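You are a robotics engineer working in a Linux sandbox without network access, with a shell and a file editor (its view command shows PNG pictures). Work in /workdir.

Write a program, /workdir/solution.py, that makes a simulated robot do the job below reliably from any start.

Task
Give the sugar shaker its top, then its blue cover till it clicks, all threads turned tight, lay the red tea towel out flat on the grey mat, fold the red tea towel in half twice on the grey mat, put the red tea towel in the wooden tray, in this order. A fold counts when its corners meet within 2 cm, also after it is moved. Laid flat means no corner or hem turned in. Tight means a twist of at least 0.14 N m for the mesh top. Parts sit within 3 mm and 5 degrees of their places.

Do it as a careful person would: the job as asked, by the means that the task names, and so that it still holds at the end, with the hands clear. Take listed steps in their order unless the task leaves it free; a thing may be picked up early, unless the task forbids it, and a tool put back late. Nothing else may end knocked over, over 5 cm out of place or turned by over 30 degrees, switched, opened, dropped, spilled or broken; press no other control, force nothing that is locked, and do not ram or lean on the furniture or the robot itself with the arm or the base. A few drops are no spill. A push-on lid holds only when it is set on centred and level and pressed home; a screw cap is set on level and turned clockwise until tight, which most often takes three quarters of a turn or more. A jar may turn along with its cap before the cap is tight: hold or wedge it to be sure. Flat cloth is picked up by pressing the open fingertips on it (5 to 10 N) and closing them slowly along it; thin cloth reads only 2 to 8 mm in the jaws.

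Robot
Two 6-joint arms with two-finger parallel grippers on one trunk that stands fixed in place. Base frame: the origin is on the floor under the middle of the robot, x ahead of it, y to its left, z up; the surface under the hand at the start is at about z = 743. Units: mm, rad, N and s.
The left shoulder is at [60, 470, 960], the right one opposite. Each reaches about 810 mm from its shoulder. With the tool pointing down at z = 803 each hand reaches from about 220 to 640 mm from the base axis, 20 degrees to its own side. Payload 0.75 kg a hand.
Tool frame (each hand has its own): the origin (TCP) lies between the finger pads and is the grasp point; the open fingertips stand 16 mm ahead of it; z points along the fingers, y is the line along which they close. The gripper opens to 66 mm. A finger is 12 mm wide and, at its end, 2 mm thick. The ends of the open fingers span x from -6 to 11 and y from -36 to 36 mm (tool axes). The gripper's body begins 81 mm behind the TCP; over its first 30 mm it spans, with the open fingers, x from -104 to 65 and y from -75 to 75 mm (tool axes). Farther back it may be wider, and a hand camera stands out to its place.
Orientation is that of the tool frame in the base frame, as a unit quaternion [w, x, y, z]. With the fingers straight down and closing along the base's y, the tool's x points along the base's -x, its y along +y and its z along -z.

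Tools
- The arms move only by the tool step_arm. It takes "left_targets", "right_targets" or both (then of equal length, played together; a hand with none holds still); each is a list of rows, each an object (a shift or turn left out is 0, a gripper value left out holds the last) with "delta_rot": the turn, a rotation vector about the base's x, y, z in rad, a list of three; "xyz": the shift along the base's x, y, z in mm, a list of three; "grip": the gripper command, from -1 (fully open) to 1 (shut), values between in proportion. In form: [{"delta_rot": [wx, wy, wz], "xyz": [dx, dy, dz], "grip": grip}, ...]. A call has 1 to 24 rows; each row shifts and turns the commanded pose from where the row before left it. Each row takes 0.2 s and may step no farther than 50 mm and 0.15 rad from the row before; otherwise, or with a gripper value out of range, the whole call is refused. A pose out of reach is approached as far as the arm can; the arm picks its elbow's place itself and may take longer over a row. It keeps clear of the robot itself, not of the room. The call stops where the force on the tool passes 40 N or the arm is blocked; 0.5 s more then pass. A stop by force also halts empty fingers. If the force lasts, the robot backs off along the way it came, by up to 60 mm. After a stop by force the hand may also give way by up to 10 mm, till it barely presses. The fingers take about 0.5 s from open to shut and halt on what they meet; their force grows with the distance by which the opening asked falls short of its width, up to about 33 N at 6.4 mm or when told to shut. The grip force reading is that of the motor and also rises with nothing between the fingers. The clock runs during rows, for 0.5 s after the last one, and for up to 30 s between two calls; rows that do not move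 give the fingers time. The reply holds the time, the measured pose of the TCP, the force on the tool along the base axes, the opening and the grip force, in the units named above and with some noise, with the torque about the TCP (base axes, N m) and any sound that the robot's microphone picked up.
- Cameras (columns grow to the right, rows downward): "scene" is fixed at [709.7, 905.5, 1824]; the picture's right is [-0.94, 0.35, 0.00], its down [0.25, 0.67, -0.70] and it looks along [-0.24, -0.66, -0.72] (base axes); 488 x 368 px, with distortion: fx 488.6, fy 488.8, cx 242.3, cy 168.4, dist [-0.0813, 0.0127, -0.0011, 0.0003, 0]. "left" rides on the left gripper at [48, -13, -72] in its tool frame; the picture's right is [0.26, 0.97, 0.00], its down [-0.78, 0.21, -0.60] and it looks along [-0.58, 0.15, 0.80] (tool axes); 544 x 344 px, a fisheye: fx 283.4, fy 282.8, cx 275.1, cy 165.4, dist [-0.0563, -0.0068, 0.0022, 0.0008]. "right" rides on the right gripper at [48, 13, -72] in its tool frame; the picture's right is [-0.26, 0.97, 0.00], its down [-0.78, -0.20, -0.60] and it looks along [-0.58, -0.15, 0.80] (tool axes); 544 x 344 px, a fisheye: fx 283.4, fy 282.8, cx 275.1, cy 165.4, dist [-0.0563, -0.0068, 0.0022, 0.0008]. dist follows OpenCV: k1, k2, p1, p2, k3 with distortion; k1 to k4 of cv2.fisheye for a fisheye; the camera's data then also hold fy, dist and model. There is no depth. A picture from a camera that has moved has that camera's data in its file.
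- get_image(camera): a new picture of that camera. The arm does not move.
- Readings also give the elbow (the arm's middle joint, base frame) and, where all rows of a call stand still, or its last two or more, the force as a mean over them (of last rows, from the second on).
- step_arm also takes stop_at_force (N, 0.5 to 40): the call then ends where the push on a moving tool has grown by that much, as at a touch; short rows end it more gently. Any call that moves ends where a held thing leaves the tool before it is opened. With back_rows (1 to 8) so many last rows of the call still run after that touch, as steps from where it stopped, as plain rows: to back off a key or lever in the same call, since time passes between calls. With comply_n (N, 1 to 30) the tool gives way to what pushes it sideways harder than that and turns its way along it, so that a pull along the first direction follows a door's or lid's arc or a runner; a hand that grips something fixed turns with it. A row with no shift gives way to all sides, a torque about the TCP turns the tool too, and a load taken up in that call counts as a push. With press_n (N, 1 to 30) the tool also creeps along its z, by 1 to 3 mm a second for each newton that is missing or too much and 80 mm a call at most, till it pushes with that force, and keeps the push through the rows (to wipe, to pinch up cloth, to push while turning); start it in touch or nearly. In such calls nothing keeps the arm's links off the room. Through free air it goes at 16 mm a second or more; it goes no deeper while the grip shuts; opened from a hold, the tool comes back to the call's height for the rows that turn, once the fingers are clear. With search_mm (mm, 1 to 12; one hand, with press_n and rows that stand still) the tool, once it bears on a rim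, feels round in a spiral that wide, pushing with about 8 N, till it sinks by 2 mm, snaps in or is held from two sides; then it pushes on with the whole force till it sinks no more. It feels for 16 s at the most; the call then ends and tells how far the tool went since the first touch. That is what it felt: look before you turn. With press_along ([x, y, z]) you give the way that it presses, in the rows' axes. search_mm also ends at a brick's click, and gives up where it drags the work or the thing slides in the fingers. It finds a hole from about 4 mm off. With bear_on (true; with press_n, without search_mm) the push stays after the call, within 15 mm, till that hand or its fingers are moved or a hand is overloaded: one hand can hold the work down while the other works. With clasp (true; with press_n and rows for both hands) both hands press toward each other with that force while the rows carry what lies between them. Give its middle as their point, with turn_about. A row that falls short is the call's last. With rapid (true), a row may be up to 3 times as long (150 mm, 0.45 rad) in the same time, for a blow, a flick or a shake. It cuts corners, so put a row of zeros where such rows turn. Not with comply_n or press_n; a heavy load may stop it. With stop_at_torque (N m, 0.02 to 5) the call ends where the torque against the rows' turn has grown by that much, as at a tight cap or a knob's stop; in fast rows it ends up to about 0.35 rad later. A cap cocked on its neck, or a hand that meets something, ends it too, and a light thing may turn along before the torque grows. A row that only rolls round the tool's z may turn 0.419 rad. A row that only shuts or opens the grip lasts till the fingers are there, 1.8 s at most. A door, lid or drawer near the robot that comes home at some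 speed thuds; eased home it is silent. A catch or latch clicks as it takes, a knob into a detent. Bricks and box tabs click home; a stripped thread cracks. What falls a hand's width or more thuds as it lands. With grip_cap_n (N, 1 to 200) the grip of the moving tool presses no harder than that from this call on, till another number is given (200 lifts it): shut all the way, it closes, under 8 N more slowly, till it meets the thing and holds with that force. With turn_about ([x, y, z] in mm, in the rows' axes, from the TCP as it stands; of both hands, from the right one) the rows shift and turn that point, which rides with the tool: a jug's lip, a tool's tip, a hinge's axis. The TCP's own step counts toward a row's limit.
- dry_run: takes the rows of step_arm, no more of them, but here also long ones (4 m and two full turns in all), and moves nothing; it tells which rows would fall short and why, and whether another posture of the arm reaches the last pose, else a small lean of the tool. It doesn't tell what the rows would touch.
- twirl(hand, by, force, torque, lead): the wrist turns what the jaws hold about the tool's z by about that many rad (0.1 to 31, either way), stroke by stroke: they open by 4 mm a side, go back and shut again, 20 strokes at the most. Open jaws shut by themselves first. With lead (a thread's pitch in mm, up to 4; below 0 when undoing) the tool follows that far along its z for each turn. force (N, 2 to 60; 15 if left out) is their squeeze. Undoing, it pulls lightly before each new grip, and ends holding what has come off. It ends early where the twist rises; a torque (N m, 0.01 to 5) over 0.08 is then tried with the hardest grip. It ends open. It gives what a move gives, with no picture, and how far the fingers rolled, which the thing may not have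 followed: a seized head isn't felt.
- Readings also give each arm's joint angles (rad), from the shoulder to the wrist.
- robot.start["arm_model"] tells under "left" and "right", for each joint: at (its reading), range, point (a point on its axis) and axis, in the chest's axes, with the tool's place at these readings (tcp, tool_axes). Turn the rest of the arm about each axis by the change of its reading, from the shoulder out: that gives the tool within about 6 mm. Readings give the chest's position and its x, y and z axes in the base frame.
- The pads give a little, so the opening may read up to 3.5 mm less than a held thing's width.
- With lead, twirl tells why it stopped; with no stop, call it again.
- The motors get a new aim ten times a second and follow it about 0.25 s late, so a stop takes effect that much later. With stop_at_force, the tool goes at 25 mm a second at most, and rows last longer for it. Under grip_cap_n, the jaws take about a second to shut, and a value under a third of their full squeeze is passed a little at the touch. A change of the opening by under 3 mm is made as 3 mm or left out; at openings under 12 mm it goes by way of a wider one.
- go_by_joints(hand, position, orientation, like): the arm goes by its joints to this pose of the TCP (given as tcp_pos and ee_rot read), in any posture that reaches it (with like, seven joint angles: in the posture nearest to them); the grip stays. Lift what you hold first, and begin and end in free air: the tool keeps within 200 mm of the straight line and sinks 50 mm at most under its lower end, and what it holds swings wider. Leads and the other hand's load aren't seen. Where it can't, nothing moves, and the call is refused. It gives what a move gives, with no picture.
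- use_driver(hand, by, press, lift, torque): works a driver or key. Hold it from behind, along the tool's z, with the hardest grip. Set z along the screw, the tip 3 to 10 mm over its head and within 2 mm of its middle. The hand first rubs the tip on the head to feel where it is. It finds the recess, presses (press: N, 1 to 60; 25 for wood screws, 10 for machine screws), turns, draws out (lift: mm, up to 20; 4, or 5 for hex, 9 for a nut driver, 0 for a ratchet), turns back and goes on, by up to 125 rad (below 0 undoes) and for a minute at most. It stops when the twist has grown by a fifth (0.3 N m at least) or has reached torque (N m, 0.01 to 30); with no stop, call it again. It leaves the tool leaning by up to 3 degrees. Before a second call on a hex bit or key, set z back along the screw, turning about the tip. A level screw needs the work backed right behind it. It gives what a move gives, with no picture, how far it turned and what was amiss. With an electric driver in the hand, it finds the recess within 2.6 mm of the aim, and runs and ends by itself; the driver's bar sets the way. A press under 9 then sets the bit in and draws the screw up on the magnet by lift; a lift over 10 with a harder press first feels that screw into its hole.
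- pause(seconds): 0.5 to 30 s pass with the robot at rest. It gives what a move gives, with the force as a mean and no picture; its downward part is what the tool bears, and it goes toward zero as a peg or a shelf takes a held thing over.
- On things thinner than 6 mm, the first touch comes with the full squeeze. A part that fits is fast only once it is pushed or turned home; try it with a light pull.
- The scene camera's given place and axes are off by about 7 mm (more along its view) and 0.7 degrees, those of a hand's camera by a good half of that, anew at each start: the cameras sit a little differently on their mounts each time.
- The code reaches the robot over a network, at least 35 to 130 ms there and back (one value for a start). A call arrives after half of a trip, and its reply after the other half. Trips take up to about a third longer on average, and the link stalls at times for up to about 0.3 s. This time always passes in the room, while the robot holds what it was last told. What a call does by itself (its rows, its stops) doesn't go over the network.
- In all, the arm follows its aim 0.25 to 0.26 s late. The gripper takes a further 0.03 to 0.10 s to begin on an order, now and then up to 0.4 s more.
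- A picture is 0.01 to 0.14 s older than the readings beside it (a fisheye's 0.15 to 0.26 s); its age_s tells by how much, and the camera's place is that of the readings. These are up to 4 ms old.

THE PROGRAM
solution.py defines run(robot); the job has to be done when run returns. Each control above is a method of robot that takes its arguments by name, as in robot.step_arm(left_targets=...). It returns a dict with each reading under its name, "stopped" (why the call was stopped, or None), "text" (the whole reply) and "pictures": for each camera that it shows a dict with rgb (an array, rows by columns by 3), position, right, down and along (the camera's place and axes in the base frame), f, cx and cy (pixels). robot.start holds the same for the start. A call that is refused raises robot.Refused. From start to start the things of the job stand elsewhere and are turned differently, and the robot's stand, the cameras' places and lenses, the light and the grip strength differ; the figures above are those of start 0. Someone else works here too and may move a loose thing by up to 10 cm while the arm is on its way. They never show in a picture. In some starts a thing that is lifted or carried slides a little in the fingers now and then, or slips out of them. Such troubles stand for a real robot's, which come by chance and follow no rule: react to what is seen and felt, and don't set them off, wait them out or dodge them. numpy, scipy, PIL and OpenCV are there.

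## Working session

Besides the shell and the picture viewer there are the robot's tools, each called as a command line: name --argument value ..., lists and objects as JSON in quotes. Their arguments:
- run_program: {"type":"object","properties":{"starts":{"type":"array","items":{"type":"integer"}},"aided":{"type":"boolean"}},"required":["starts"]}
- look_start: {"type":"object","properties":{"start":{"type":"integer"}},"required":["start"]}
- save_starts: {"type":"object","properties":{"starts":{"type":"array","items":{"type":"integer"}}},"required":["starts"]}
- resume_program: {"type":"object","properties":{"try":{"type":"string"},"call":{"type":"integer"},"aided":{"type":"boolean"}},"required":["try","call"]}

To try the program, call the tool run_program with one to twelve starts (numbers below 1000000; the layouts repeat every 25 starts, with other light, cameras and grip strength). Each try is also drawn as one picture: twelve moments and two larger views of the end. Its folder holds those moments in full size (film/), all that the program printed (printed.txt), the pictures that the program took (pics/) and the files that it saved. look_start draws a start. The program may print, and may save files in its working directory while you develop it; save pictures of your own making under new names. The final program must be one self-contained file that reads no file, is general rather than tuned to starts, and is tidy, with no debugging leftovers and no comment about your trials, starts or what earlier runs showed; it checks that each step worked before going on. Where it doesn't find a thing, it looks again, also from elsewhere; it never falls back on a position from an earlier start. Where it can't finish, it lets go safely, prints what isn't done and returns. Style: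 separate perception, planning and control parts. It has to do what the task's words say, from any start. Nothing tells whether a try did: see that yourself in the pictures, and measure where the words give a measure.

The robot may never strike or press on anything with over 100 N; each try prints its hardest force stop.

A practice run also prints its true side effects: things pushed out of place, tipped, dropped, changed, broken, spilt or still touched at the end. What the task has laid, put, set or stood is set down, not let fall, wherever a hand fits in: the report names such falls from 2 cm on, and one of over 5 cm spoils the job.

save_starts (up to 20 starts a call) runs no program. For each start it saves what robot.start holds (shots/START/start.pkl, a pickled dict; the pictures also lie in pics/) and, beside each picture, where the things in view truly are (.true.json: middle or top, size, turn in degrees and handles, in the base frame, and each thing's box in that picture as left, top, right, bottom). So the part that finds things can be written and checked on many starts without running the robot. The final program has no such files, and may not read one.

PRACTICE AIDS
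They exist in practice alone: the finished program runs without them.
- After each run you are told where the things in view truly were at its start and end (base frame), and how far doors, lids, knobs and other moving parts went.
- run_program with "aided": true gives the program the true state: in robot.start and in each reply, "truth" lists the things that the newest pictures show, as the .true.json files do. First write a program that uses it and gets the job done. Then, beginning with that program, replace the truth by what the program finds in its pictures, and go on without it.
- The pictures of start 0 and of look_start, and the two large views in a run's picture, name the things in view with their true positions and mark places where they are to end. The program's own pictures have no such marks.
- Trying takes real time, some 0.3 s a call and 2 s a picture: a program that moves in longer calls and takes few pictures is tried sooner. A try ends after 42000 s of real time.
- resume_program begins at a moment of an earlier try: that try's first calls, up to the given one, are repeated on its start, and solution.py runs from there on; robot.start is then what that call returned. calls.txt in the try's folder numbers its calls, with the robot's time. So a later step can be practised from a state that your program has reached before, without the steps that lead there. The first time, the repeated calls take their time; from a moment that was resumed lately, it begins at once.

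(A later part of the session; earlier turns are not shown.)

```bash
cd /workdir && cat src/68_cloth.py && cat src/90_run.py
```

```text
# ======================================================================================
# Planning: handling cloth
# ======================================================================================

PINCH_FORCE = 7.0
THINNEST_GRIP = 0.05
DOWN = [0.0, 0.0, -1.0]


def holds_cloth(arm):
    return THINNEST_GRIP < arm.opening < 25.0


def through(*stations):
    return {hand: [station[hand] for station in stations] for hand in stations[0]}


def pinch_pose(arm, point, closing):
    """Both fingertips on the table round a point, closing along a heading; None if out of reach."""
    azimuth = min(closing + np.pi / 2, closing - np.pi / 2, key=lambda angle: abs(wrap(angle - arm.bearing(point))))
    for lean in np.arange(0.0, 0.85, 0.05):
        pose = tip_pose(at_height(point, MAT_Z + 2), tool_pose(np.zeros(3), azimuth, lean))
        if arm.reaches(pose) and arm.reaches(shifted(pose, 50 * UP)):
            return pose
    return None


def pinch_inside(cloth, arm, opening):
    """The pinch nearest to the middle of the towel that has both fingertips well on the cloth."""
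    closing = arm.bearing(cloth.centre) + np.pi / 2
    offsets = np.mgrid[-90:91:3.0, -90:91:3.0].reshape(2, -1).T
    pads = np.array(list(itertools.product((-opening / 2, 0, opening / 2), (-4, 4))))
    depth = cloth.depth(cloth.centre + offsets[:, None] + pads @ turn(closing * UP)[:2, :2].T).min(1)
    return pinch_pose(arm, cloth.centre + offsets[np.argmin(length(offsets) + 5 * np.clip(12 - depth, 0, None))], closing)


def press_through(rig, rows, force):
    """Plays rows while pressing down, and goes on where cloth that shifts between the closing fingers ends a call."""
    while all(rows.values()):
        stop = re.search(r"row (\d+).*left the tool", rig.send(rows, press_n=force, press_along=DOWN)["stopped"] or "")
        if stop is None:
            break
        rows = {hand: part[max(int(stop[1]), 1):] for hand, part in rows.items()}


def slide_fingers(rig, shifts, start, end, force, count=10):
    """Changes the opening slowly while the fingertips press down and each hand makes its shift."""
    openings = np.linspace(start, end, count + 1)[1:]
    press_through(rig, {hand: [{"xyz": (shift / count + 0.001 * UP).tolist(), "grip": grip_for(opening)} for opening in openings]
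                        + [{"xyz": [0.0, 0.0, 0.0]}] * 2 for hand, shift in shifts.items()}, force)


def touch_down(rig, poses, opening, force):
    """Sets the fingertips on the cloth and presses."""
    if any(pose is None for pose in poses.values()):
        raise Failure("the towel lies out of reach")
    rig.move({hand: shifted(pose, 50 * UP) for hand, pose in poses.items()}, grip=grip_for(opening))
    rig.settle({hand: shifted(pose, 15 * UP) for hand, pose in poses.items()}, tolerance=2.5, speed=120.0)
    rig.move(poses, speed=60.0)
    rig.hold_still(list(poses), [None] * 3, press_n=force, press_along=DOWN)


def pinch(rig, poses, opening, force=PINCH_FORCE, shifts=None):
    """Presses the open fingertips on the cloth and closes them slowly along it; lets go again unless all hands hold it."""
    hands = list(poses)
    touch_down(rig, poses, opening, force)
    slide_fingers(rig, shifts or dict.fromkeys(hands, np.zeros(3)), opening, 0.0, force)
    rig.hold_still(hands, [grip_for(max(rig.arms[hand].opening for hand in hands) + 4), SHUT, None])
    held = all(holds_cloth(rig.arms[hand]) for hand in hands)
    if not held:
        let_go(rig, hands, opening)
    return held


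def carry_cloth(rig, goals, holding, speed=170.0, **options):
    """A move that fails if one of the holding hands loses the towel."""
    reply = rig.move(goals, speed=speed, **options)
    if not all(holds_cloth(rig.arms[hand]) for hand in holding):
        raise Failure("the towel slipped out of the fingers")
    if reply["stopped"]:
        rig.move({hand: goal[-1] if isinstance(goal, list) else goal for hand, goal in goals.items()}, speed=speed)


def lifted(rig, hands, height):
    return {hand: rig.arms[hand].leaned(rig.arms[hand].tip + height * UP, rig.arms[hand].pose) for hand in hands}


def let_go(rig, hands, opening):
    rig.hold_still(hands, [grip_for(opening)])
    rig.move(lifted(rig, hands, 80.0), speed=120.0)


# ======================================================================================
# The job
# ======================================================================================

def run(robot):
    rig = Rig(robot)
    steps = [("get ready", lambda: persist(rig, lambda count: calibrate(rig), 2)),
             ("give the sugar shaker its top and its cover", lambda: assemble_shaker(rig)),
             ("lay out and fold the red tea towel and put it in the tray",
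              lambda: persist(rig, lambda count: fold_and_store(rig), 8, put_towel_down))]
    try:
        while steps:
            steps[0][1]()
            del steps[0]
        retire(rig, HANDS)
    except Failure as failure:
        print("Stopped:", failure)
    for name, _ in steps:
        print("Not done:", name)
```

```bash
cd /workdir && cat src/70_spread.py
```

```text
# ======================================================================================
# Planning: spreading the towel
# ======================================================================================

HANG_POINT = np.array([390.0, 0.0, 1310.0])
HANGING_ROLL = -2.4
CATCH_Z = 860.0
FIRST_DROP = 330.0
LONGEST_DROP = 475.0
CATCH_INSET = 20.0
CORNER_OPENING = 44.0
BEFORE_TABLE = -205.0
MAT_MARGIN = 16.0
DOG_EAR = 10.5
STRETCH_INSET = 22.0
STRETCH_FORCE = 3.0
OVERDRAW = np.array([6.0, 8.0])

# A hold on a corner: the angle from the tool's azimuth to the corner's bisector, how far inside the long and the short
# hem it is, and whether the cloth is pinched up into a ridge.
Hold = collections.namedtuple("Hold", "angle inset ridged")
CAUGHT = Hold(0.0, np.array([13.0, 20.0]), False)


def side_by_side(x, y, z, span, lean):
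    return {hand: facing(hand, [x, y + SIDE[hand] * span / 2, z], lean) for hand in HANDS}


def hanging(hand, inward, roll, place=HANG_POINT, lean=1.4):
    """A hand that holds the towel up, rolled as far as the wrist goes so that a corner caught from below hangs unbent."""
    roll *= 1 - 0.3 * (inward - 0.92)
    return tip_pose(place, tool_pose(np.zeros(3), -SIDE[hand] * inward, lean, -SIDE[hand] * roll))


def half_hanging(arm, roll, goal):
    """The pose half way between holding the towel from above and hanging it up, half way to the goal."""
    return hanging(arm.hand, 0.8, 0.6 * roll, (arm.tip + goal) / 2, 0.9)


def catch_lowest_corner(rig, holder, roll, drop):
    """Takes the hanging towel's lowest corner edge-on with the free hand; gives its distance from the grip."""
    catcher, grip = other(holder), HANG_POINT.copy()

    def turns(share):
        return np.radians(10 + 85 * share), np.radians(80 + 40 * share)

    def towel_frame(share):
        return frame(grip, turn(-SIDE[holder] * turns(share)[0] * UP))

    def holder_pose(share):
        return hanging(holder, turns(share)[0], roll, grip)

    def catching(share, tip, setback):
        pose = facing(catcher, carry(towel_frame(share), tip) + CATCH_INSET * UP, 1.3, turns(share)[1])
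        return shifted(pose, -setback * unit(at_height(pose[:3, 2], 0)))

    def watching(share, tip, swing, distance):
        pose = facing(catcher, np.zeros(3), 0.95, turns(share)[1] + swing)
        eye = carry(towel_frame(share), tip) + 50 * UP - distance * unit(at_height(pose[:3, 2], 0))
        return shifted(pose, eye - carry(pose, rig.calibration.seats[catcher][:3, 3]))

    def sightings(tip, stations, distance):
        """Looks from stations (share of the turn, swing round the tip); gives the tip and the sheet's heading."""
        eyes, guesses, widths = [], [], []
        for share, swing in stations:
            for further in (0.0, 50.0):
                aim = at_height(np.clip(tip, -70, 70), np.clip(tip[2] - further, -LONGEST_DROP - 15, -200))
                carry_cloth(rig, {holder: holder_pose(share), catcher: watching(share, aim, swing, distance + further)},
                            [holder], rest=6)
                camera, to_towel = rig.look(catcher, hide_arms=False), inverse(towel_frame(share))
                found = lowest_tip(camera, at_height(carry(towel_frame(share), aim), grip[2]))
                if found is not None:
                    eyes.append(carry(to_towel, camera.position))
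                    guesses.append(carry(to_towel, found[0]))
                    widths.append(found[1] / length(found[0] - camera.position))
                    tip = meeting_point(eyes, guesses)
                    break
        if len(eyes) < 2 or length(tip[:2]) > 200 or not 150 < -tip[2] < LONGEST_DROP + 50:
            raise Failure("the hanging towel's lowest corner was not seen")
        return tip, sheet_heading([heading(tip - eye) for eye in eyes], np.array(widths) * length(tip - np.array(eyes)))

    rig.hold_still([catcher], [OPEN])
    tip, sheet = sightings(-drop * UP, [(share, 0.0) for share in (0.9, 0.5, 0.1)], 270.0)
    edge_on = min(np.linspace(0, 1, 21), key=lambda share: abs(np.sin(SIDE[holder] * sum(turns(share)) - sheet)))
    crosswise = np.clip(edge_on + (0.6 if edge_on < 0.5 else -0.6), 0, 1)
    grip[2] = np.clip(CATCH_Z - tip[2], grip[2] - 100, grip[2])
    for share in (edge_on, edge_on, crosswise, crosswise):
        while share > 0.5 and not rig.arms[catcher].reaches(watching(share, tip, 0.0, 230.0)):
            share -= 0.05
        swing = 0.38 if share < 0.42 and rig.arms[catcher].reaches(watching(share, tip, 0.38, 250.0)) else -0.38
        carry_cloth(rig, {holder: holder_pose(share), catcher: watching(share, tip, swing, 250.0)}, [holder], rest=4)
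        tip = sightings(tip, [(share, swing), (share, 0.0)], 230.0)[0]
        rig.move({catcher: catching(share, tip, 110.0)})
        rig.settle({catcher: [catching(share, tip, 70.0), catching(share, tip, -18.0)]}, tolerance=4.0, speed=120.0)
        rig.hold_still([catcher], [SHUT])
        if holds_cloth(rig.arms[catcher]):
            rig.arms[catcher].hold = CAUGHT
            return length(tip)
        rig.hold_still([catcher], [OPEN])
        rig.move({catcher: catching(share, tip, 110.0)})
    raise Failure("the hanging towel's lowest corner was missed")


def bring_level(rig, holder, roll, span):
    """Brings both hands, each with its corner, to the same height."""
    catcher, level = other(holder), side_by_side(HANG_POINT[0], 0.0, 1100.0, 0.75 * span, 0.3)
    carry_cloth(rig, through({holder: half_hanging(rig.arms[holder], roll, level[holder][:3, 3]),
                              catcher: blend(rig.arms[catcher].pose, level[catcher], 0.5)}, level), HANDS)


def hand_over(rig, holder, roll):
    """Leaves the towel to the other hand, which hangs it up."""
    taker, aside = other(holder), facing(holder, [HANG_POINT[0], SIDE[holder] * 300, 1080], 0.6)
    rig.hold_still([holder], [OPEN])
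    carry_cloth(rig, {holder: aside}, [taker])
    carry_cloth(rig, {taker: [half_hanging(rig.arms[taker], roll, HANG_POINT), hanging(taker, 1.5, roll)]}, [taker])


def holding_corner(arm, tip, inward):
    """The pose in which a held corner points along a level direction into the towel."""
    return arm.leaned(tip, tool_pose(np.zeros(3), heading(inward) - arm.hold.angle))


def pinch_corners(rig, end, corners):
    """Pinches corners of the far (end 1) or near (-1) long hem along that hem, while the inner fingers stay put."""
    poses, shifts = {}, {}
    for hand, corner in corners.items():
        hem, side = (level_direction(heading(corner.inward) + sign * end * SIDE[hand] * np.pi / 4) for sign in (1, -1))
        poses[hand] = pinch_pose(rig.arms[hand], corner.tip + (9 * side + (5 + CORNER_OPENING / 2) * hem)[:2], heading(hem))
        shifts[hand] = CORNER_OPENING / 2 * hem
    if not pinch(rig, poses, CORNER_OPENING, shifts=shifts):
        return False
    for hand, corner in corners.items():
        azimuth = heading(poses[hand][:3, 1]) - np.pi / 2
        rig.arms[hand].hold = Hold(heading(corner.inward) - azimuth, np.array([11.0, CORNER_OPENING + 5]), True)
    return True


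def take_corner(rig, hand, corner, ends=(1, 1, 1)):
    """Pinches a corner after a close look at it; the ends say along which of its hems each try closes."""
    for end in ends:
        corner = ClothMap(look_down(rig, {hand: corner.tip + 30 * corner.inward}, 200.0)).corner(corner.tip, corner.inward)
        if pinch_corners(rig, end, {hand: corner}):
            return
    raise Failure("the fingers closed without the towel")


def lift_towel(rig, cloth):
    """Picks the towel up, a heap by its middle and else by a corner, and hangs it up; gives the hand and the drop."""
    hand, drop = nearest_hand(rig, cloth.centre), FIRST_DROP
    retire(rig, [other(hand)])
    cloth = ClothMap(cloth.cameras + look_twice(rig, hand, cloth.centre, 320.0), MAT_Z + 10)
    if cloth.share < 0.04:
        raise Failure("the towel is not where it was seen")
    if cloth.share > 0.48 or not pinch(rig, {hand: pinch_inside(cloth, rig.arms[hand], 44.0)}, 44.0):
        hand, corner = min(itertools.product(HANDS, cloth.corners().values()),
                           key=lambda pair: pair[1].bluntness + ((rig.arms[pair[0]].distance(pair[1].tip) - 420) / 50) ** 2)
        retire(rig, [other(hand)])
        take_corner(rig, hand, corner, (1, -1, 1))
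        drop = LONGEST_DROP
    arm = rig.arms[hand]
    carry_cloth(rig, {hand: [lifted(rig, [hand], 130.0)[hand],
                             facing(hand, at_height((arm.tip + HANG_POINT) / 2, 1150.0), 1.0, 1.2),
                             hanging(hand, 1.5, 0.0)]}, [hand])
    return hand, drop


def lay_diagonal(rig, span):
    """Draws the towel by its taut diagonal onto the mat, so that both free corners show; the hands keep hold."""
    x, y = rig.calibration.mat[0] - MAT_SIZE[0] / 2 + MAT_MARGIN, max(rig.calibration.mat[1], 0.0)

    def station(x, height):
        return {hand: holding_corner(arm, [x, y + SIDE[hand] * (span - 4) / 2, MAT_Z + height], [0, -SIDE[hand]])
                for hand, arm in rig.arms.items()}

    carry_cloth(rig, through(station(450.0, 320.0), station(600.0, 275.0)), HANDS, rest=2)
    carry_cloth(rig, through(station(570.0, 235.0), station(x + 60, 40.0), station(x, 14.0)), HANDS, speed=140.0, rest=2)


def flaps(camera, grips):
    """Of a towel doubled between two grips: the free end of each hand's long hem, and how surely its flap is on top."""
    long, short = TOWEL_SIZE[::-1] ** 2 / length(TOWEL_SIZE)
    ends, scores = {}, dict.fromkeys(HANDS, 0.0)
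    for hand in HANDS:
        along = unit(grips[other(hand)] - grips[hand])
        across = SIDE[hand] * np.array([-along[1], along[0]])
        held = grips[hand] - CATCH_INSET * along
        try:
            ends[hand] = ClothMap([camera]).corner(held + long * along + 0.92 * np.sqrt(long * short) * across,
                                                   -across - 0.2 * along, 90.0)
        except Failure:
            continue
        hem = ends[hand].tip - held
        scores[hand] = stripes_along(camera, held + 0.28 * hem, held + 0.68 * hem, -SIDE[hand] * unit([-hem[1], hem[0]]))
    return ends, scores


def take_upper_flap(rig, favoured):
    """Moves one hand from the laid diagonal to the free corner on top; gives the other hand and whether it worked."""
    grips = {hand: arm.tip[:2] for hand, arm in rig.arms.items()}
    scores = flaps(rig.look("scene"), grips)[1]
    keeper = max(HANDS, key=lambda hand: scores[hand] + 0.1 * (hand == favoured))
    free = other(keeper)
    let_go(rig, [free], 44.0)
    ends, scores = flaps(look_down(rig, {free: (grips[free] + grips[keeper]) / 2 + [110.0, 0.0]}, 300.0)[0], grips)
    if keeper not in ends or scores[keeper] < scores[free]:
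        return keeper, False
    take_corner(rig, free, ends[keeper])
    return keeper, True


def take_long_hem(rig, holder, drop):
    """Changes hands at the hanging towel's lowest corner till a diagonal is held, and from it gets a long hem."""
    roll, favoured = 0.0, None
    for count in range(7):
        span = catch_lowest_corner(rig, holder, roll, drop)
        bring_level(rig, holder, roll, span)
        holder = other(holder)
        if count and span > TOWEL_SIZE[1] + 30:
            lay_diagonal(rig, min(span, LONGEST_DROP) - CATCH_INSET)
            holder, taken = take_upper_flap(rig, favoured)
            if taken:
                return
            favoured = other(holder)
            carry_cloth(rig, lifted(rig, [holder], 200.0), [holder])
        roll, drop = HANGING_ROLL, LONGEST_DROP
        hand_over(rig, other(holder), roll)
    raise Failure("no long hem of the towel was caught")


def towel_place(rig):
    """The frame of the spread towel's middle: on the mat, as near to the robot's middle as its margin lets it."""
    slack, mat = (MAT_SIZE - TOWEL_SIZE) / 2 - MAT_MARGIN, mat_frame(rig.calibration.mat)
    return mat @ frame([-slack[0], np.clip(-mat[1, 3], -slack[1], slack[1]), 0.0])


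def lay_by_hem(rig, end):
    """Hangs the towel up by the held hem and draws it out flat: by the far hem over the table's edge, or by the near one."""
    place, finish = towel_place(rig), end * TOWEL_SIZE[0] / 2

    def station(x, height):
        return {hand: holding_corner(arm, carry(place, [x - end * arm.hold.inset[0],
                                                        SIDE[hand] * (TOWEL_SIZE[1] / 2 - arm.hold.inset[1]), height]),
                                     [-end, -SIDE[hand]])
                for hand, arm in rig.arms.items()}

    carry_cloth(rig, through(lifted(rig, HANDS, 70.0), station(-20.0, 230.0), station(-20.0, 310.0)), HANDS)
    if end > 0:
        route = [(BEFORE_TABLE + 12, 300.0), (BEFORE_TABLE + 12, 70.0), (BEFORE_TABLE + 120, 50.0)]
    else:
        route = [(min(220.0, 650.0 - place[0, 3]), 285.0), (125.0, 245.0), (40.0, 185.0)]
    carry_cloth(rig, through(*[station(*point) for point in route + [(finish - 30 * end, 35.0), (finish, 12.0)]]), HANDS,
                speed=140.0)
    rig.settle(station(finish, 4.0), tolerance=3.0, speed=60.0)
    rig.hold_still(HANDS, [grip_for(12.0)])
    slide_fingers(rig, {hand: arm.hold.ridged * SIDE[hand] * CORNER_OPENING / 2 * place[:3, 1] for hand, arm in rig.arms.items()},
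                  12.0, CORNER_OPENING + 4, 2.0, 8)
    rig.move(lifted(rig, HANDS, 80.0), speed=120.0)


def find_towel(rig):
    """A rough map of the towel: by the scene camera, or else by the hands' cameras."""
    retire(rig, HANDS)
    for y in (None, 420.0, 200.0):
        cameras = ([rig.look("scene")] if y is None else
                   look_down(rig, {hand: np.array([470.0, SIDE[hand] * y]) for hand in HANDS}, 380.0))
        try:
            cloth = ClothMap(cameras, MAT_Z + 15)
        except Failure:
            continue
        if cloth.share > 0.07:
            return cloth
    raise Failure("the red towel was not found")


def survey(rig, place, *stations):
    """Maps the towel from above; each station gives a point of the place's frame for each hand that looks."""
    rise(rig, list(stations[0]), 860.0)
    return ClothMap([camera for station in stations for camera in
                     look_down(rig, {hand: carry(place, [*point, 0.0]) for hand, point in station.items()}, 230.0)])


def bluntest(corners):
    return max(corner.bluntness for corner in corners.values())


def lies_flat(rig, cloth, corners):
    """Whether the towel fills its whole rectangle, and that on the mat."""
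    place, miss = fit_rectangle(corners, TOWEL_SIZE)
    tips = carry(inverse(mat_frame(rig.calibration.mat)), [at_height(corner.tip, MAT_Z) for corner in corners.values()])
    return (miss < 7.5 and bluntest(corners) < DOG_EAR and cloth.dent(place, TOWEL_SIZE) < 10.5
            and np.all(np.abs(tips[:, :2]) < MAT_SIZE / 2 + 12))


def hem_flaws(corners):
    """For both long hems: how much is missing of their length and of their corners."""
    return {end: abs(size - TOWEL_SIZE[1]) + max(corners[end, hand].bluntness for hand in HANDS)
            for end, size in zip((1, -1), side_lengths(corners)[1])}


def stretch_diagonal(rig, corners):
    """Draws the ends of the slacker diagonal apart under the fingertips."""
    end = min((1, -1), key=lambda end: length(corners[end, "left"].tip - corners[-end, "right"].tip))
    place, poses, shifts = blend(fit_rectangle(corners, TOWEL_SIZE)[0], towel_place(rig), 0.25), {}, {}
    for hand, arm in rig.arms.items():
        corner, signs = corners[end * SIDE[hand], hand], np.array([end, 1.0]) * SIDE[hand]
        point = at_height(corner.tip + STRETCH_INSET * corner.inward, MAT_Z + 3)
        poses[hand] = arm.leaned(point, upright(arm, point))
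        shifts[hand] = carry(place, [*signs * (TOWEL_SIZE / 2 + OVERDRAW), 0.0]) - at_height(corner.tip, MAT_Z)
    touch_down(rig, poses, 0.0, STRETCH_FORCE)
    slide_fingers(rig, shifts, 0.0, 0.0, STRETCH_FORCE)
    rig.move(lifted(rig, HANDS, 80.0), speed=120.0)


def smooth_towel(rig):
    """Stretches the opened towel, or lays it anew by its better hem, till it is flat; gives its corners, or None."""
    end, lays, pulls = 1, 0, 0
    while True:
        cloth = survey(rig, towel_place(rig), *({hand: (x, SIDE[hand] * y) for hand in HANDS} for x, y in ((115, 185), (-125, 165))))
        corners = cloth.corners()
        if lies_flat(rig, cloth, corners):
            return corners
        if pulls < (3 if bluntest(corners) < DOG_EAR else 1) and fit_rectangle(corners, TOWEL_SIZE)[1] < 30:
            stretch_diagonal(rig, corners)
            pulls += 1
            continue
        flaws = hem_flaws(corners)
        end = end if flaws[end] + 8 < flaws[-end] else -end
        if lays == 3 or flaws[end] > 45:
            return None
        lays, pulls = lays + 1, 0
        if pinch_corners(rig, end, {hand: corners[end, hand] for hand in HANDS}):
            lay_by_hem(rig, end)


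def spread_towel(rig):
    """Lays the towel out flat on the mat; gives its corners."""
    for count in range(3):
        cloth = find_towel(rig)
        if count or cloth.share < 0.8 or length(cloth.centre - towel_place(rig)[:2, 3]) > 60:
            take_long_hem(rig, *lift_towel(rig, cloth))
            lay_by_hem(rig, 1)
        corners = smooth_towel(rig)
        if corners is not None:
            return corners
    raise Failure("the towel did not come to lie flat")


def put_towel_down(rig):
    """Lays the towel on the mat if a hand holds it up, lets go and takes the hands away."""
    idle, arm = sorted(rig.arms.values(), key=lambda arm: (holds_cloth(arm), arm.tip[2]))
    hand, place = arm.hand, towel_place(rig)
    rig.hold_still([idle.hand], [OPEN])
    retire(rig, [idle.hand])
    if holds_cloth(arm) and arm.tip[2] > MAT_Z + 30:
        rise(rig, [hand], 1100.0)
        rig.roll(hand, -arm.joints[5])
        route = [at_height(place[:3, 3] * [0.9, 0, 0], 1100.0), carry(place, [0.0, SIDE[hand] * 160, 15.0])]
        rig.move({hand: [arm.leaned(point, upright(arm, point)) for point in route]}, speed=170.0)
    rig.hold_still([hand], [OPEN])
    retire(rig, HANDS)
```

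```bash
cd /workdir && cat src/20_cloth_vision.py && cat src/50_control.py
```

```text
# ======================================================================================
# Perception: the towel
# ======================================================================================

def redness(camera):
    """How far each pixel's hue lies toward the towel's red; about 0 for the table, the mat and the wood."""
    red, green, blue = np.log(cv2.GaussianBlur(camera.rgb, (0, 0), 0.7) + 10.0).transpose(2, 0, 1)
    hue = red + blue - 2 * green
    plain = (np.abs(hue) < 0.09) & (green > np.log(80.0))
    hue = hue - (np.median(hue[plain]) if plain.any() else 0.0)
    return np.where((red > green + 0.05) & (red > np.log(45.0)), hue, 0.0).astype(np.float32)


Corner = collections.namedtuple("Corner", "tip inward bluntness")


class ClothMap:
    """The towel's footprint; nearer cameras count far more."""

    STEP = 1.5

    def __init__(self, cameras, z=MAT_Z + 2):
        self.cameras, self.grid = cameras, Grid(TABLE_AREA, self.STEP)
        points = np.dstack([self.grid.xy, np.full(self.grid.xy.shape[:2], z)])
        votes = np.zeros(points.shape[:2])
        for camera in cameras:
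            pixels, nearness = camera.project(points), (200 / length(points - camera.position)) ** 6
            valid, hue = camera.sees(pixels), sample(redness(camera), pixels)
            red = cv2.morphologyEx((hue > 0.1).astype(np.uint8), cv2.MORPH_OPEN, disc(1)) & valid
            cloth = cv2.morphologyEx(red, cv2.MORPH_CLOSE, disc(7))
            votes += cv2.erode(valid.astype(np.uint8), disc(3)) * nearness * (2.0 * cloth - 1)
        contours = cv2.findContours((votes > 0).astype(np.uint8), cv2.RETR_EXTERNAL, cv2.CHAIN_APPROX_NONE)[0]
        if not contours:
            raise Failure("the red towel is not in sight")
        contour = max(contours, key=cv2.contourArea)
        self.mask = cv2.drawContours(np.zeros(votes.shape, np.uint8), [contour], 0, 1, -1)
        beside_bare = cv2.dilate((votes < 0).astype(np.uint8), disc(2))[contour[:, 0, 1], contour[:, 0, 0]] > 0
        self.outline = self.grid.place(contour[beside_bare, 0])
        self.share = self.mask.sum() * self.STEP ** 2 / TOWEL_SIZE.prod()
        self.depths = cv2.distanceTransform(self.mask, cv2.DIST_L2, 5) * self.STEP

    @property
    def centre(self):
        return self.grid.xy[self.mask > 0].mean(0)

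    def depth(self, points):
        """How far inside the footprint these points lie."""
        return sample(self.depths, self.grid.cell(points))

    def dent(self, place, size):
        """How far the outline reaches into a rectangle at the most."""
        inside = np.abs((self.outline - place[:2, 3]) @ place[:2, :2])
        return np.min(size / 2 - inside, axis=1).max()

    def corner(self, near, inward, within=70.0):
        """The outline's tip near a point, the direction that halves it, and its gap to where its hems would meet."""
        close = self.outline[length(self.outline - near[:2]) < within]
        if len(close) < 20:
            raise Failure("a corner of the towel is not where it was expected")
        inward, bluntness = unit(inward[:2]), within
        for _ in range(3):
            reach = close @ inward
            tip = close[reach < reach.min() + 2].mean(0)
            offsets = self.outline - tip
            ring, side = np.abs(length(offsets) - 50) < 25, offsets @ [-inward[1], inward[0]]
            hems = [offsets[ring & (sign * side > 0)].astype(np.float32) for sign in (1, -1)]
            if min(map(len, hems)) < 10:
                break
            lines = np.array([cv2.fitLine(hem, cv2.DIST_HUBER, 0, 0.01, 0.01).reshape(2, 2) for hem in hems])
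            along = lines[:, 0] * np.sign(np.sum(lines[:, 0] * lines[:, 1], 1))[:, None]
            normals = along[:, ::-1] * [1, -1]
            meeting = np.linalg.lstsq(normals, np.sum(normals * lines[:, 1], 1), rcond=None)[0]
            inward, bluntness = unit(along.sum(0) + 0.01 * inward), length(offsets - meeting).min()
        return Corner(tip, inward, bluntness)

    def corners(self):
        """The four corners, by end (1 is far from the robot, -1 near) and by the hand on whose side they lie."""
        box = cv2.boxPoints(cv2.minAreaRect(self.grid.xy[self.mask > 0].astype(np.float32)))
        corners = {}
        for end, hand in itertools.product((1, -1), HANDS):
            index = np.argmax((box - box.mean(0)) @ [end / np.ptp(box[:, 0]), SIDE[hand] / np.ptp(box[:, 1])])
            sides = unit(box[[index - 1, index - 3]] - box[index])
            nearest = self.outline[np.argmin(length(self.outline - box[index]))]
            corners[end, hand] = self.corner(nearest, sides.sum(0), 70.0)
        return corners


def fit_rectangle(corners, size):
    """The frame of the rectangle of this size that fits four corners best, and how far one lies off its place at the most."""
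    tips = np.array([at_height(corner.tip, MAT_Z) for corner in corners.values()])
    ideal = np.array([[end * size[0] / 2, SIDE[hand] * size[1] / 2, 0.0] for end, hand in corners])
    place = frame(tips.mean(0), turn(np.arctan2(np.cross(ideal, tips)[:, 2].sum(), np.sum(ideal * tips)) * UP))
    return place, length(carry(place, ideal) - tips).max()


def side_lengths(corners):
    """Of four corners: the lengths of the two sides that lead away from the robot, and of the two others."""
    return (np.array([length(corners[1, hand].tip - corners[-1, hand].tip) for hand in HANDS]),
            np.array([length(corners[end, "left"].tip - corners[end, "right"].tip) for end in (1, -1)]))


def stripes_along(camera, start, end, inward):
    """The share of the pattern's contrast, in a band inside a hem, that stays the same along that hem."""
    shade, best = np.log(camera.rgb[..., 1] + 10), 0.0
    for slant in np.linspace(-12, 12, 7):
        line = np.linspace(start - slant * inward, end + slant * inward, 60)
        band = line[:, None] + np.arange(8.0, 66.0, 2.0)[:, None] * inward
        pixels = camera.project(np.dstack([band, np.full(band.shape[:2], MAT_Z + 5)]))
        values, valid = sample(shade, pixels), camera.sees(pixels)
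        if valid.mean() > 0.5:
            values = (values - values[valid].mean()) * valid
            best = max(best, np.var(values.mean(0)) / (np.var(values) + 1e-9) / valid.mean())
    return best


def plaid_phase(cloth, corner, z):
    """How far a crossing of the plaid's stripes lies from a corner's tip along both hems, and the stripes' directions."""
    stripes = np.exp(-(((np.arange(-8.0, 48.0) + 20) % PLAID_PERIOD - 20) / 6.5) ** 4)
    pattern, depths = np.add.outer(stripes, stripes).astype(np.float32), np.mgrid[0.0:96.0, 0.0:96.0].transpose(1, 2, 0)
    matches = []
    for camera, twist in itertools.product(cloth.cameras, np.radians(np.arange(-14, 15, 2))):
        axes = turn((heading(corner.inward) - np.pi / 4 + twist) * UP)[:, :2].T
        shade = np.log(sample(camera.rgb[..., 1], camera.project(at_height(corner.tip, z) + depths @ axes)) + 10)
        _, score, _, (column, row) = cv2.minMaxLoc(cv2.matchTemplate(shade, pattern, cv2.TM_CCOEFF_NORMED))
        matches.append((score - length(camera.position[:2] - corner.tip) / 800, depths[row, column] + 8, axes[:, :2]))
    return max(matches, key=lambda match: match[0])[1:]


def stacked_tips(cloth, stack, z, top_phase):
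    """The corners that show in a stack from above: the uppermost by its plaid, and those that stick out under it."""
    phase, axes = plaid_phase(cloth, stack, z)
    close = cloth.outline[length(cloth.outline - stack.tip) < 50]
    return np.array([stack.tip + ((phase - top_phase + 11) % PLAID_PERIOD - 11) @ axes]
                    + [close[np.argmin(close @ level_direction(heading(stack.inward) + side)[:2])] for side in (-0.4, 0, 0.4)])


def lowest_tip(camera, grip):
    """A guess at the lowest point of the towel that hangs from the grip and its width just above, or None."""
    step, across = 1.5, unit(np.cross(grip - camera.position, UP))
    drop, side = np.meshgrid(np.arange(0.0, grip[2] - MAT_Z, step), np.arange(-180.0, 180.0, step), indexing="ij")
    points = grip + side[..., None] * across - drop[..., None] * UP
    pixels = camera.project(points)
    valid = camera.sees(pixels)
    red = cv2.morphologyEx((valid & (sample(redness(camera), pixels) > 0.1)).astype(np.uint8), cv2.MORPH_OPEN,
                           np.ones((3, 1), np.uint8))
    _, labels, stats, _ = cv2.connectedComponentsWithStats(cv2.morphologyEx(red, cv2.MORPH_CLOSE, disc(5)))
    towel = (labels > 0) & (stats[labels, cv2.CC_STAT_AREA] > 400)
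    if not towel.any():
        return None
    rows, columns = np.nonzero(towel)
    row, column = rows.max(), int(np.median(columns[rows >= rows.max() - 1]))
    if row + 5 > len(valid) or not valid[row:row + 5, max(column - 4, 0):column + 5].all():
        return None
    _, parts = cv2.connectedComponents(towel[max(row - 17, 0):row + 1].astype(np.uint8))
    own = parts[-1][towel[row]][0]
    return points[row, column], step * np.sum(parts[0] == own)


def meeting_point(eyes, guesses):
    """The point nearest to the lines of sight from the eyes through the guesses, as low as the lowest line passes."""
    eyes, guesses = np.array(eyes), np.array(guesses)
    rays, distances = unit(guesses - eyes), length(guesses - eyes)
    weights = (np.eye(3) - 0.999 * rays[:, :, None] * rays[:, None]) / distances[:, None, None] ** 2
    point = np.linalg.solve(weights.sum(0), np.einsum("nij,nj->i", weights, guesses))
    return at_height(point, np.min(eyes[:, 2] + rays[:, 2] * length(point - eyes)))


def sheet_heading(headings, widths):
    """The heading of an upright sheet that looks this wide along these headings."""
    candidates = np.radians(np.arange(0.0, 180.0, 3.0))
    shown = np.abs(np.sin(np.array(headings) - candidates[:, None]))
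    return candidates[np.argmax(shown @ widths / length(shown))]


# ======================================================================================
# Perception: the tray
# ======================================================================================

def spot_tray(cameras, step):
    """The frame of the middle of the tray's floor, with x along its length, or None."""
    grid = Grid(TABLE_AREA, step)
    votes = np.zeros(grid.xy.shape[:2])
    for camera in cameras:
        colours, valid = grid.view(camera, TRAY_RIM_Z)
        red, green, blue = np.log((colours + 5) / table_white(camera)).transpose(2, 0, 1)
        wood = (green - blue > 0.15) & (red - green > 0.05) & (red - green < 1.5 * (green - blue)) & (red > -1.5)
        red_cloth = ((red + blue - 2 * green > 0.2) & (red - green > 0.3)).astype(np.uint8)
        covered = cv2.morphologyEx(cv2.morphologyEx(red_cloth, cv2.MORPH_OPEN, disc(1)), cv2.MORPH_CLOSE, disc(13 / step))
        votes += valid * np.where(covered, 0.3, 2.0 * wood - 1)
    votes = np.clip(votes, -1, 1)
    x, y, angle, score = best_rectangle(grid, votes, -votes, TRAY_SIZE, 15.0, np.radians(np.arange(-44, 45, 2)))
    return frame([x, y, TRAY_FLOOR_Z], turn(angle * UP)) if score > 0.4 else None

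# ======================================================================================
# Control
# ======================================================================================

OPEN, SHUT = -1.0, 1.0
FULL_OPENING = 66.0
ROW_TIME = 0.2
PRESS_LEAD = 10.0


def grip_for(opening):
    return float(np.clip(1 - 2 * opening / FULL_OPENING, OPEN, SHUT))


def read_pose(reply, hand):
    w, x, y, z = reply[hand + "_ee_rot"]
    return frame(reply[hand + "_tcp_pos"], Rotation.from_quat([x, y, z, w]).as_matrix())


class Arm:
    """One arm: its true pose, and commands that make up for its joints' friction and sag."""

    def __init__(self, hand, calibration):
        self.hand, self.calibration, self.chain = hand, calibration, calibration.chains[hand]
        self.lead = np.zeros(6)
        self.joints = None
        self.hold = None

    def read(self, reply):
        self.joints = np.array(reply[self.hand + "_joint angles"])[Chain.JOINTS]
        self.reading = read_pose(reply, self.hand)
        self.opening = reply[self.hand + "_grip_width"]
        self.force = np.array(reply[self.hand + "_wrist_force"])
        self.moment = np.array(reply[self.hand + "_moment"])

    @property
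    def pose(self):
        return self.calibration.correction(self.hand, self.joints) @ self.reading

    @property
    def position(self):
        return self.pose[:3, 3]

    @property
    def tip(self):
        return carry(self.pose, TIP)

    def balls(self):
        """Centres and radii of balls that together enclose the arm."""
        joints = self.chain.links(self.joints + self.calibration.offsets[self.hand])[2]
        links = np.vstack([np.linspace(joints[1], joints[2], 7), np.linspace(joints[2], joints[4], 7)])
        return (np.vstack([links, carry(self.pose, HAND_BALLS[:, :3])]),
                np.r_[np.full(7, 65.0), np.full(7, 50.0), HAND_BALLS[:, 3]])

    def bearing(self, point):
        """The direction from this arm's shoulder to a point."""
        return heading(np.asarray(point)[:2] - self.chain.shoulder[:2])

    def distance(self, point):
        return length(np.asarray(point)[:2] - self.chain.shoulder[:2])

    def joints_for(self, goal):
        """Joint angles for a pose in the usual posture, and the miss in mm."""
        waist = self.chain.home[0] + self.chain.axes[0, 2] * wrap(self.bearing(goal[:3, 3])
                                                                  - self.bearing(self.chain.points[4]))
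        return self.chain.solve(goal, np.array([waist, 0.4, 1.5, 0.0, 1.1, 0.0]))

    def reaches(self, goal):
        joints, miss = self.joints_for(goal)
        return miss < 0.5 and joints[1] < 1.14 and joints[2] > 0.6 and abs(joints[5]) < 2.9

    def leaned(self, tip, axes):
        """The pose with the fingertips at a point, leaned outward from these axes as far as the reach asks."""
        hinge = np.cross(level_direction(self.bearing(tip)), UP)
        for lean in np.arange(0.0, 1.7, 0.05):
            pose = tip_pose(tip, turn(hinge * lean) @ axes[:3, :3])
            if self.reaches(pose):
                return pose
        raise Failure(f"a place is out of the {self.hand} arm's reach")

    def friction_and_sag(self, joints):
        radius = self.distance(self.chain.links(joints)[2][4])
        return (np.array([0.0025, 0.008 + 2.3e-5 * radius, 0.007, 0.0015, 0.003, 0.002]),
                np.array([0.0, 0.004 - 3.7e-5 * radius, -0.005, 0.0, 0.0, 0.0]))

    def rebase(self, push):
        """Notes that the robot has set its commanded pose this far beyond the measured one."""
        command = self.chain.solve(shifted(self.chain.pose(self.joints), push), self.joints)[0]
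        self.lead = command - self.joints - self.friction_and_sag(self.joints)[1]

    def rows(self, poses):
        """The shifts and turns, one for each pose, that take the tool through these true poses."""
        offsets = self.calibration.offsets[self.hand]
        joints, lead = self.joints, self.lead
        aim = self.chain.pose(joints + lead + self.friction_and_sag(joints)[1])
        steps = []
        for pose in poses:
            wanted = self.chain.solve(pose, joints + offsets)[0] - offsets
            friction, sag = self.friction_and_sag(wanted)
            lead = np.clip(lead + (wanted - joints) * np.maximum(friction / 0.002, 1.0), -friction, friction)
            command = self.chain.pose(wanted + lead + sag)
            steps.append(np.r_[command[:3, 3] - aim[:3, 3], turn_vector(command[:3, :3] @ aim[:3, :3].T)])
            joints, aim = wanted, command
        self.plan = (self.joints, joints, lead)
        return np.array(steps)

    def review(self):
        """Updates the joints' lead after the planned rows have run."""
        before, wanted, lead = self.plan
        friction = self.friction_and_sag(wanted)[0]
        moved = self.joints - before
        sliding = (np.abs(moved) > 0.004) & (moved * lead > 0)
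        self.lead = np.where(sliding, np.sign(lead) * friction,
                             np.clip(lead + wanted - self.joints, -friction, friction))


class Rig:
    """Both arms and the cameras, in true base coordinates."""

    def __init__(self, robot):
        self.robot, start = robot, robot.start
        chest = np.array(start["chest position"])
        chains = {hand: Chain(start["arm_model"][hand], chest) for hand in HANDS}
        seats = {hand: inverse(read_pose(start, hand)) @ Camera(start["pictures"][hand]).pose for hand in HANDS}
        self.calibration = Calibration(chains, seats)
        self.arms = {hand: Arm(hand, self.calibration) for hand in HANDS}
        self.steady = True
        self.clicked = False
        self.note(start)

    def call(self, control, **arguments):
        try:
            return getattr(self.robot, control)(**arguments)
        except self.robot.Refused as refusal:
            raise Failure(f"the robot refused a call: {refusal}") from refusal

    def note(self, reply):
        self.clicked |= any(line.startswith("heard") and ("snap" in line or "click" in line)
                            for line in reply.get("text", "").splitlines())
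        for arm in self.arms.values():
            arm.read(reply)
        return reply

    def pause(self, seconds=0.5):
        self.steady = True
        return self.note(self.call("pause", seconds=seconds))

    def shot(self, name):
        """An uncorrected picture with the joint angles that go with it."""
        if not self.steady:
            self.pause()
        camera = Camera(self.call("get_image", camera=name)["pictures"][name])
        if name == "scene":
            return name, camera, None
        camera.mask_fingers(camera.pose @ inverse(self.calibration.seat(name)), self.arms[name].opening)
        return name, camera, self.arms[name].joints

    def look(self, name, hide_arms=True):
        camera = self.calibration.corrected(*self.shot(name))
        for hand in HANDS:
            if hide_arms and hand != name:
                camera.mask_balls(*self.arms[hand].balls())
        return camera

    def send(self, rows, **options):
        """Plays rows (lists of dicts by hand) in as many calls as needed; ends at a stop."""
        count = len(next(iter(rows.values())))
        self.steady = False
        for first in range(0, count, 24):
            targets = {hand + "_targets": part[first:first + 24] for hand, part in rows.items()}
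            reply = self.note(self.call("step_arm", **targets, **options))
            if reply["stopped"]:
                break
        for arm in (self.arms[hand] for hand in rows):
            if reply["stopped"]:
                arm.rebase(np.zeros(3))
            elif "press_n" in options:
                arm.rebase(PRESS_LEAD * unit(options.get("press_along", arm.reading[:3, 2])))
        return reply

    def move(self, goals, speed=200.0, grip=None, rest=0, **options):
        """Moves hands in straight lines to a pose each, or through equally long lists of poses."""
        routes = {hand: [self.arms[hand].pose] + (goal if isinstance(goal, list) else [goal])
                  for hand, goal in goals.items()}
        poses = {hand: [] for hand in routes}
        for leg in range(1, len(next(iter(routes.values())))):
            gaps = np.array([pose_gap(route[leg - 1], route[leg]) for route in routes.values()]).max(0)
            count = max(1, int(np.ceil(max(gaps[0] / (speed * ROW_TIME), gaps[1] / min(0.13, speed / 600)) - 0.1)))
            for hand, route in routes.items():
                poses[hand] += [blend(route[leg - 1], route[leg], (k + 1) / count) for k in range(count)]
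        steps = {hand: self.arms[hand].rows(part) for hand, part in poses.items()}
        sizes = np.max([np.maximum(length(part[:, :3]) / 49.0, length(part[:, 3:]) / 0.147)
                        for part in steps.values()], axis=0)
        rows = {hand: [] for hand in steps}
        for hand, part in steps.items():
            for step, pieces in zip(part, np.maximum(np.ceil(sizes), 1).astype(int)):
                rows[hand] += [{"xyz": (step[:3] / pieces).tolist(), "delta_rot": (step[3:] / pieces).tolist()}] * pieces
            rows[hand] += [{"xyz": [0.0, 0.0, 0.0]}] * rest
            if grip is not None:
                rows[hand] = [dict(row, grip=grip) for row in rows[hand]]
        reply = self.send(rows, **options)
        for hand in routes:
            if not reply["stopped"] and "press_n" not in options:
                self.arms[hand].review()
        self.steady = rest >= 2 and not reply["stopped"]
        return reply

    def settle(self, goals, tolerance=1.5, speed=200.0, grip=None):
        """Moves hands to poses and corrects what is left of the way; gives the largest miss in mm."""
        for attempt in range(4):
            self.move(goals, speed=speed if attempt == 0 else 50.0, grip=grip, rest=2)
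            gaps = {hand: pose_gap(self.arms[hand].pose, goal[-1] if isinstance(goal, list) else goal)
                    for hand, goal in goals.items()}
            misses = {hand: max(gap[0], 100 * gap[1]) for hand, gap in gaps.items()}
            goals = {hand: goal[-1] if isinstance(goal, list) else goal
                     for hand, goal in goals.items() if misses[hand] > tolerance}
            if not goals:
                break
        return max(misses.values())

    def roll(self, hand, angle, step=0.4, **options):
        """Turns a tool about its own axis; positive is clockwise as the hand sees it."""
        count = max(1, int(np.ceil(abs(angle) / step)))
        row = {"delta_rot": (self.arms[hand].reading[:3, 2] * angle / count).tolist()}
        return self.send({hand: [row] * count}, **options)

    def untangle(self, hand, pose):
        """Takes an arm in free air to a pose by its joints, which restores the usual posture."""
        arm = self.arms[hand]
        x, y, z, w = Rotation.from_matrix(pose[:3, :3]).as_quat()
        like = np.insert(arm.joints_for(pose)[0], 2, 0.0)
        self.note(self.call("go_by_joints", hand=hand, position=pose[:3, 3].tolist(), orientation=[w, x, y, z],
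                            like=like.tolist()))
        self.steady = False
        arm.rebase(np.zeros(3))

    def hold_still(self, hands, grips, **options):
        """Rows without a shift, one for each grip value (None keeps the grip)."""
        rows = [{"xyz": [0.0, 0.0, 0.0]} if grip is None else {"grip": grip} for grip in grips]
        return self.send({hand: rows for hand in hands}, **options)
```

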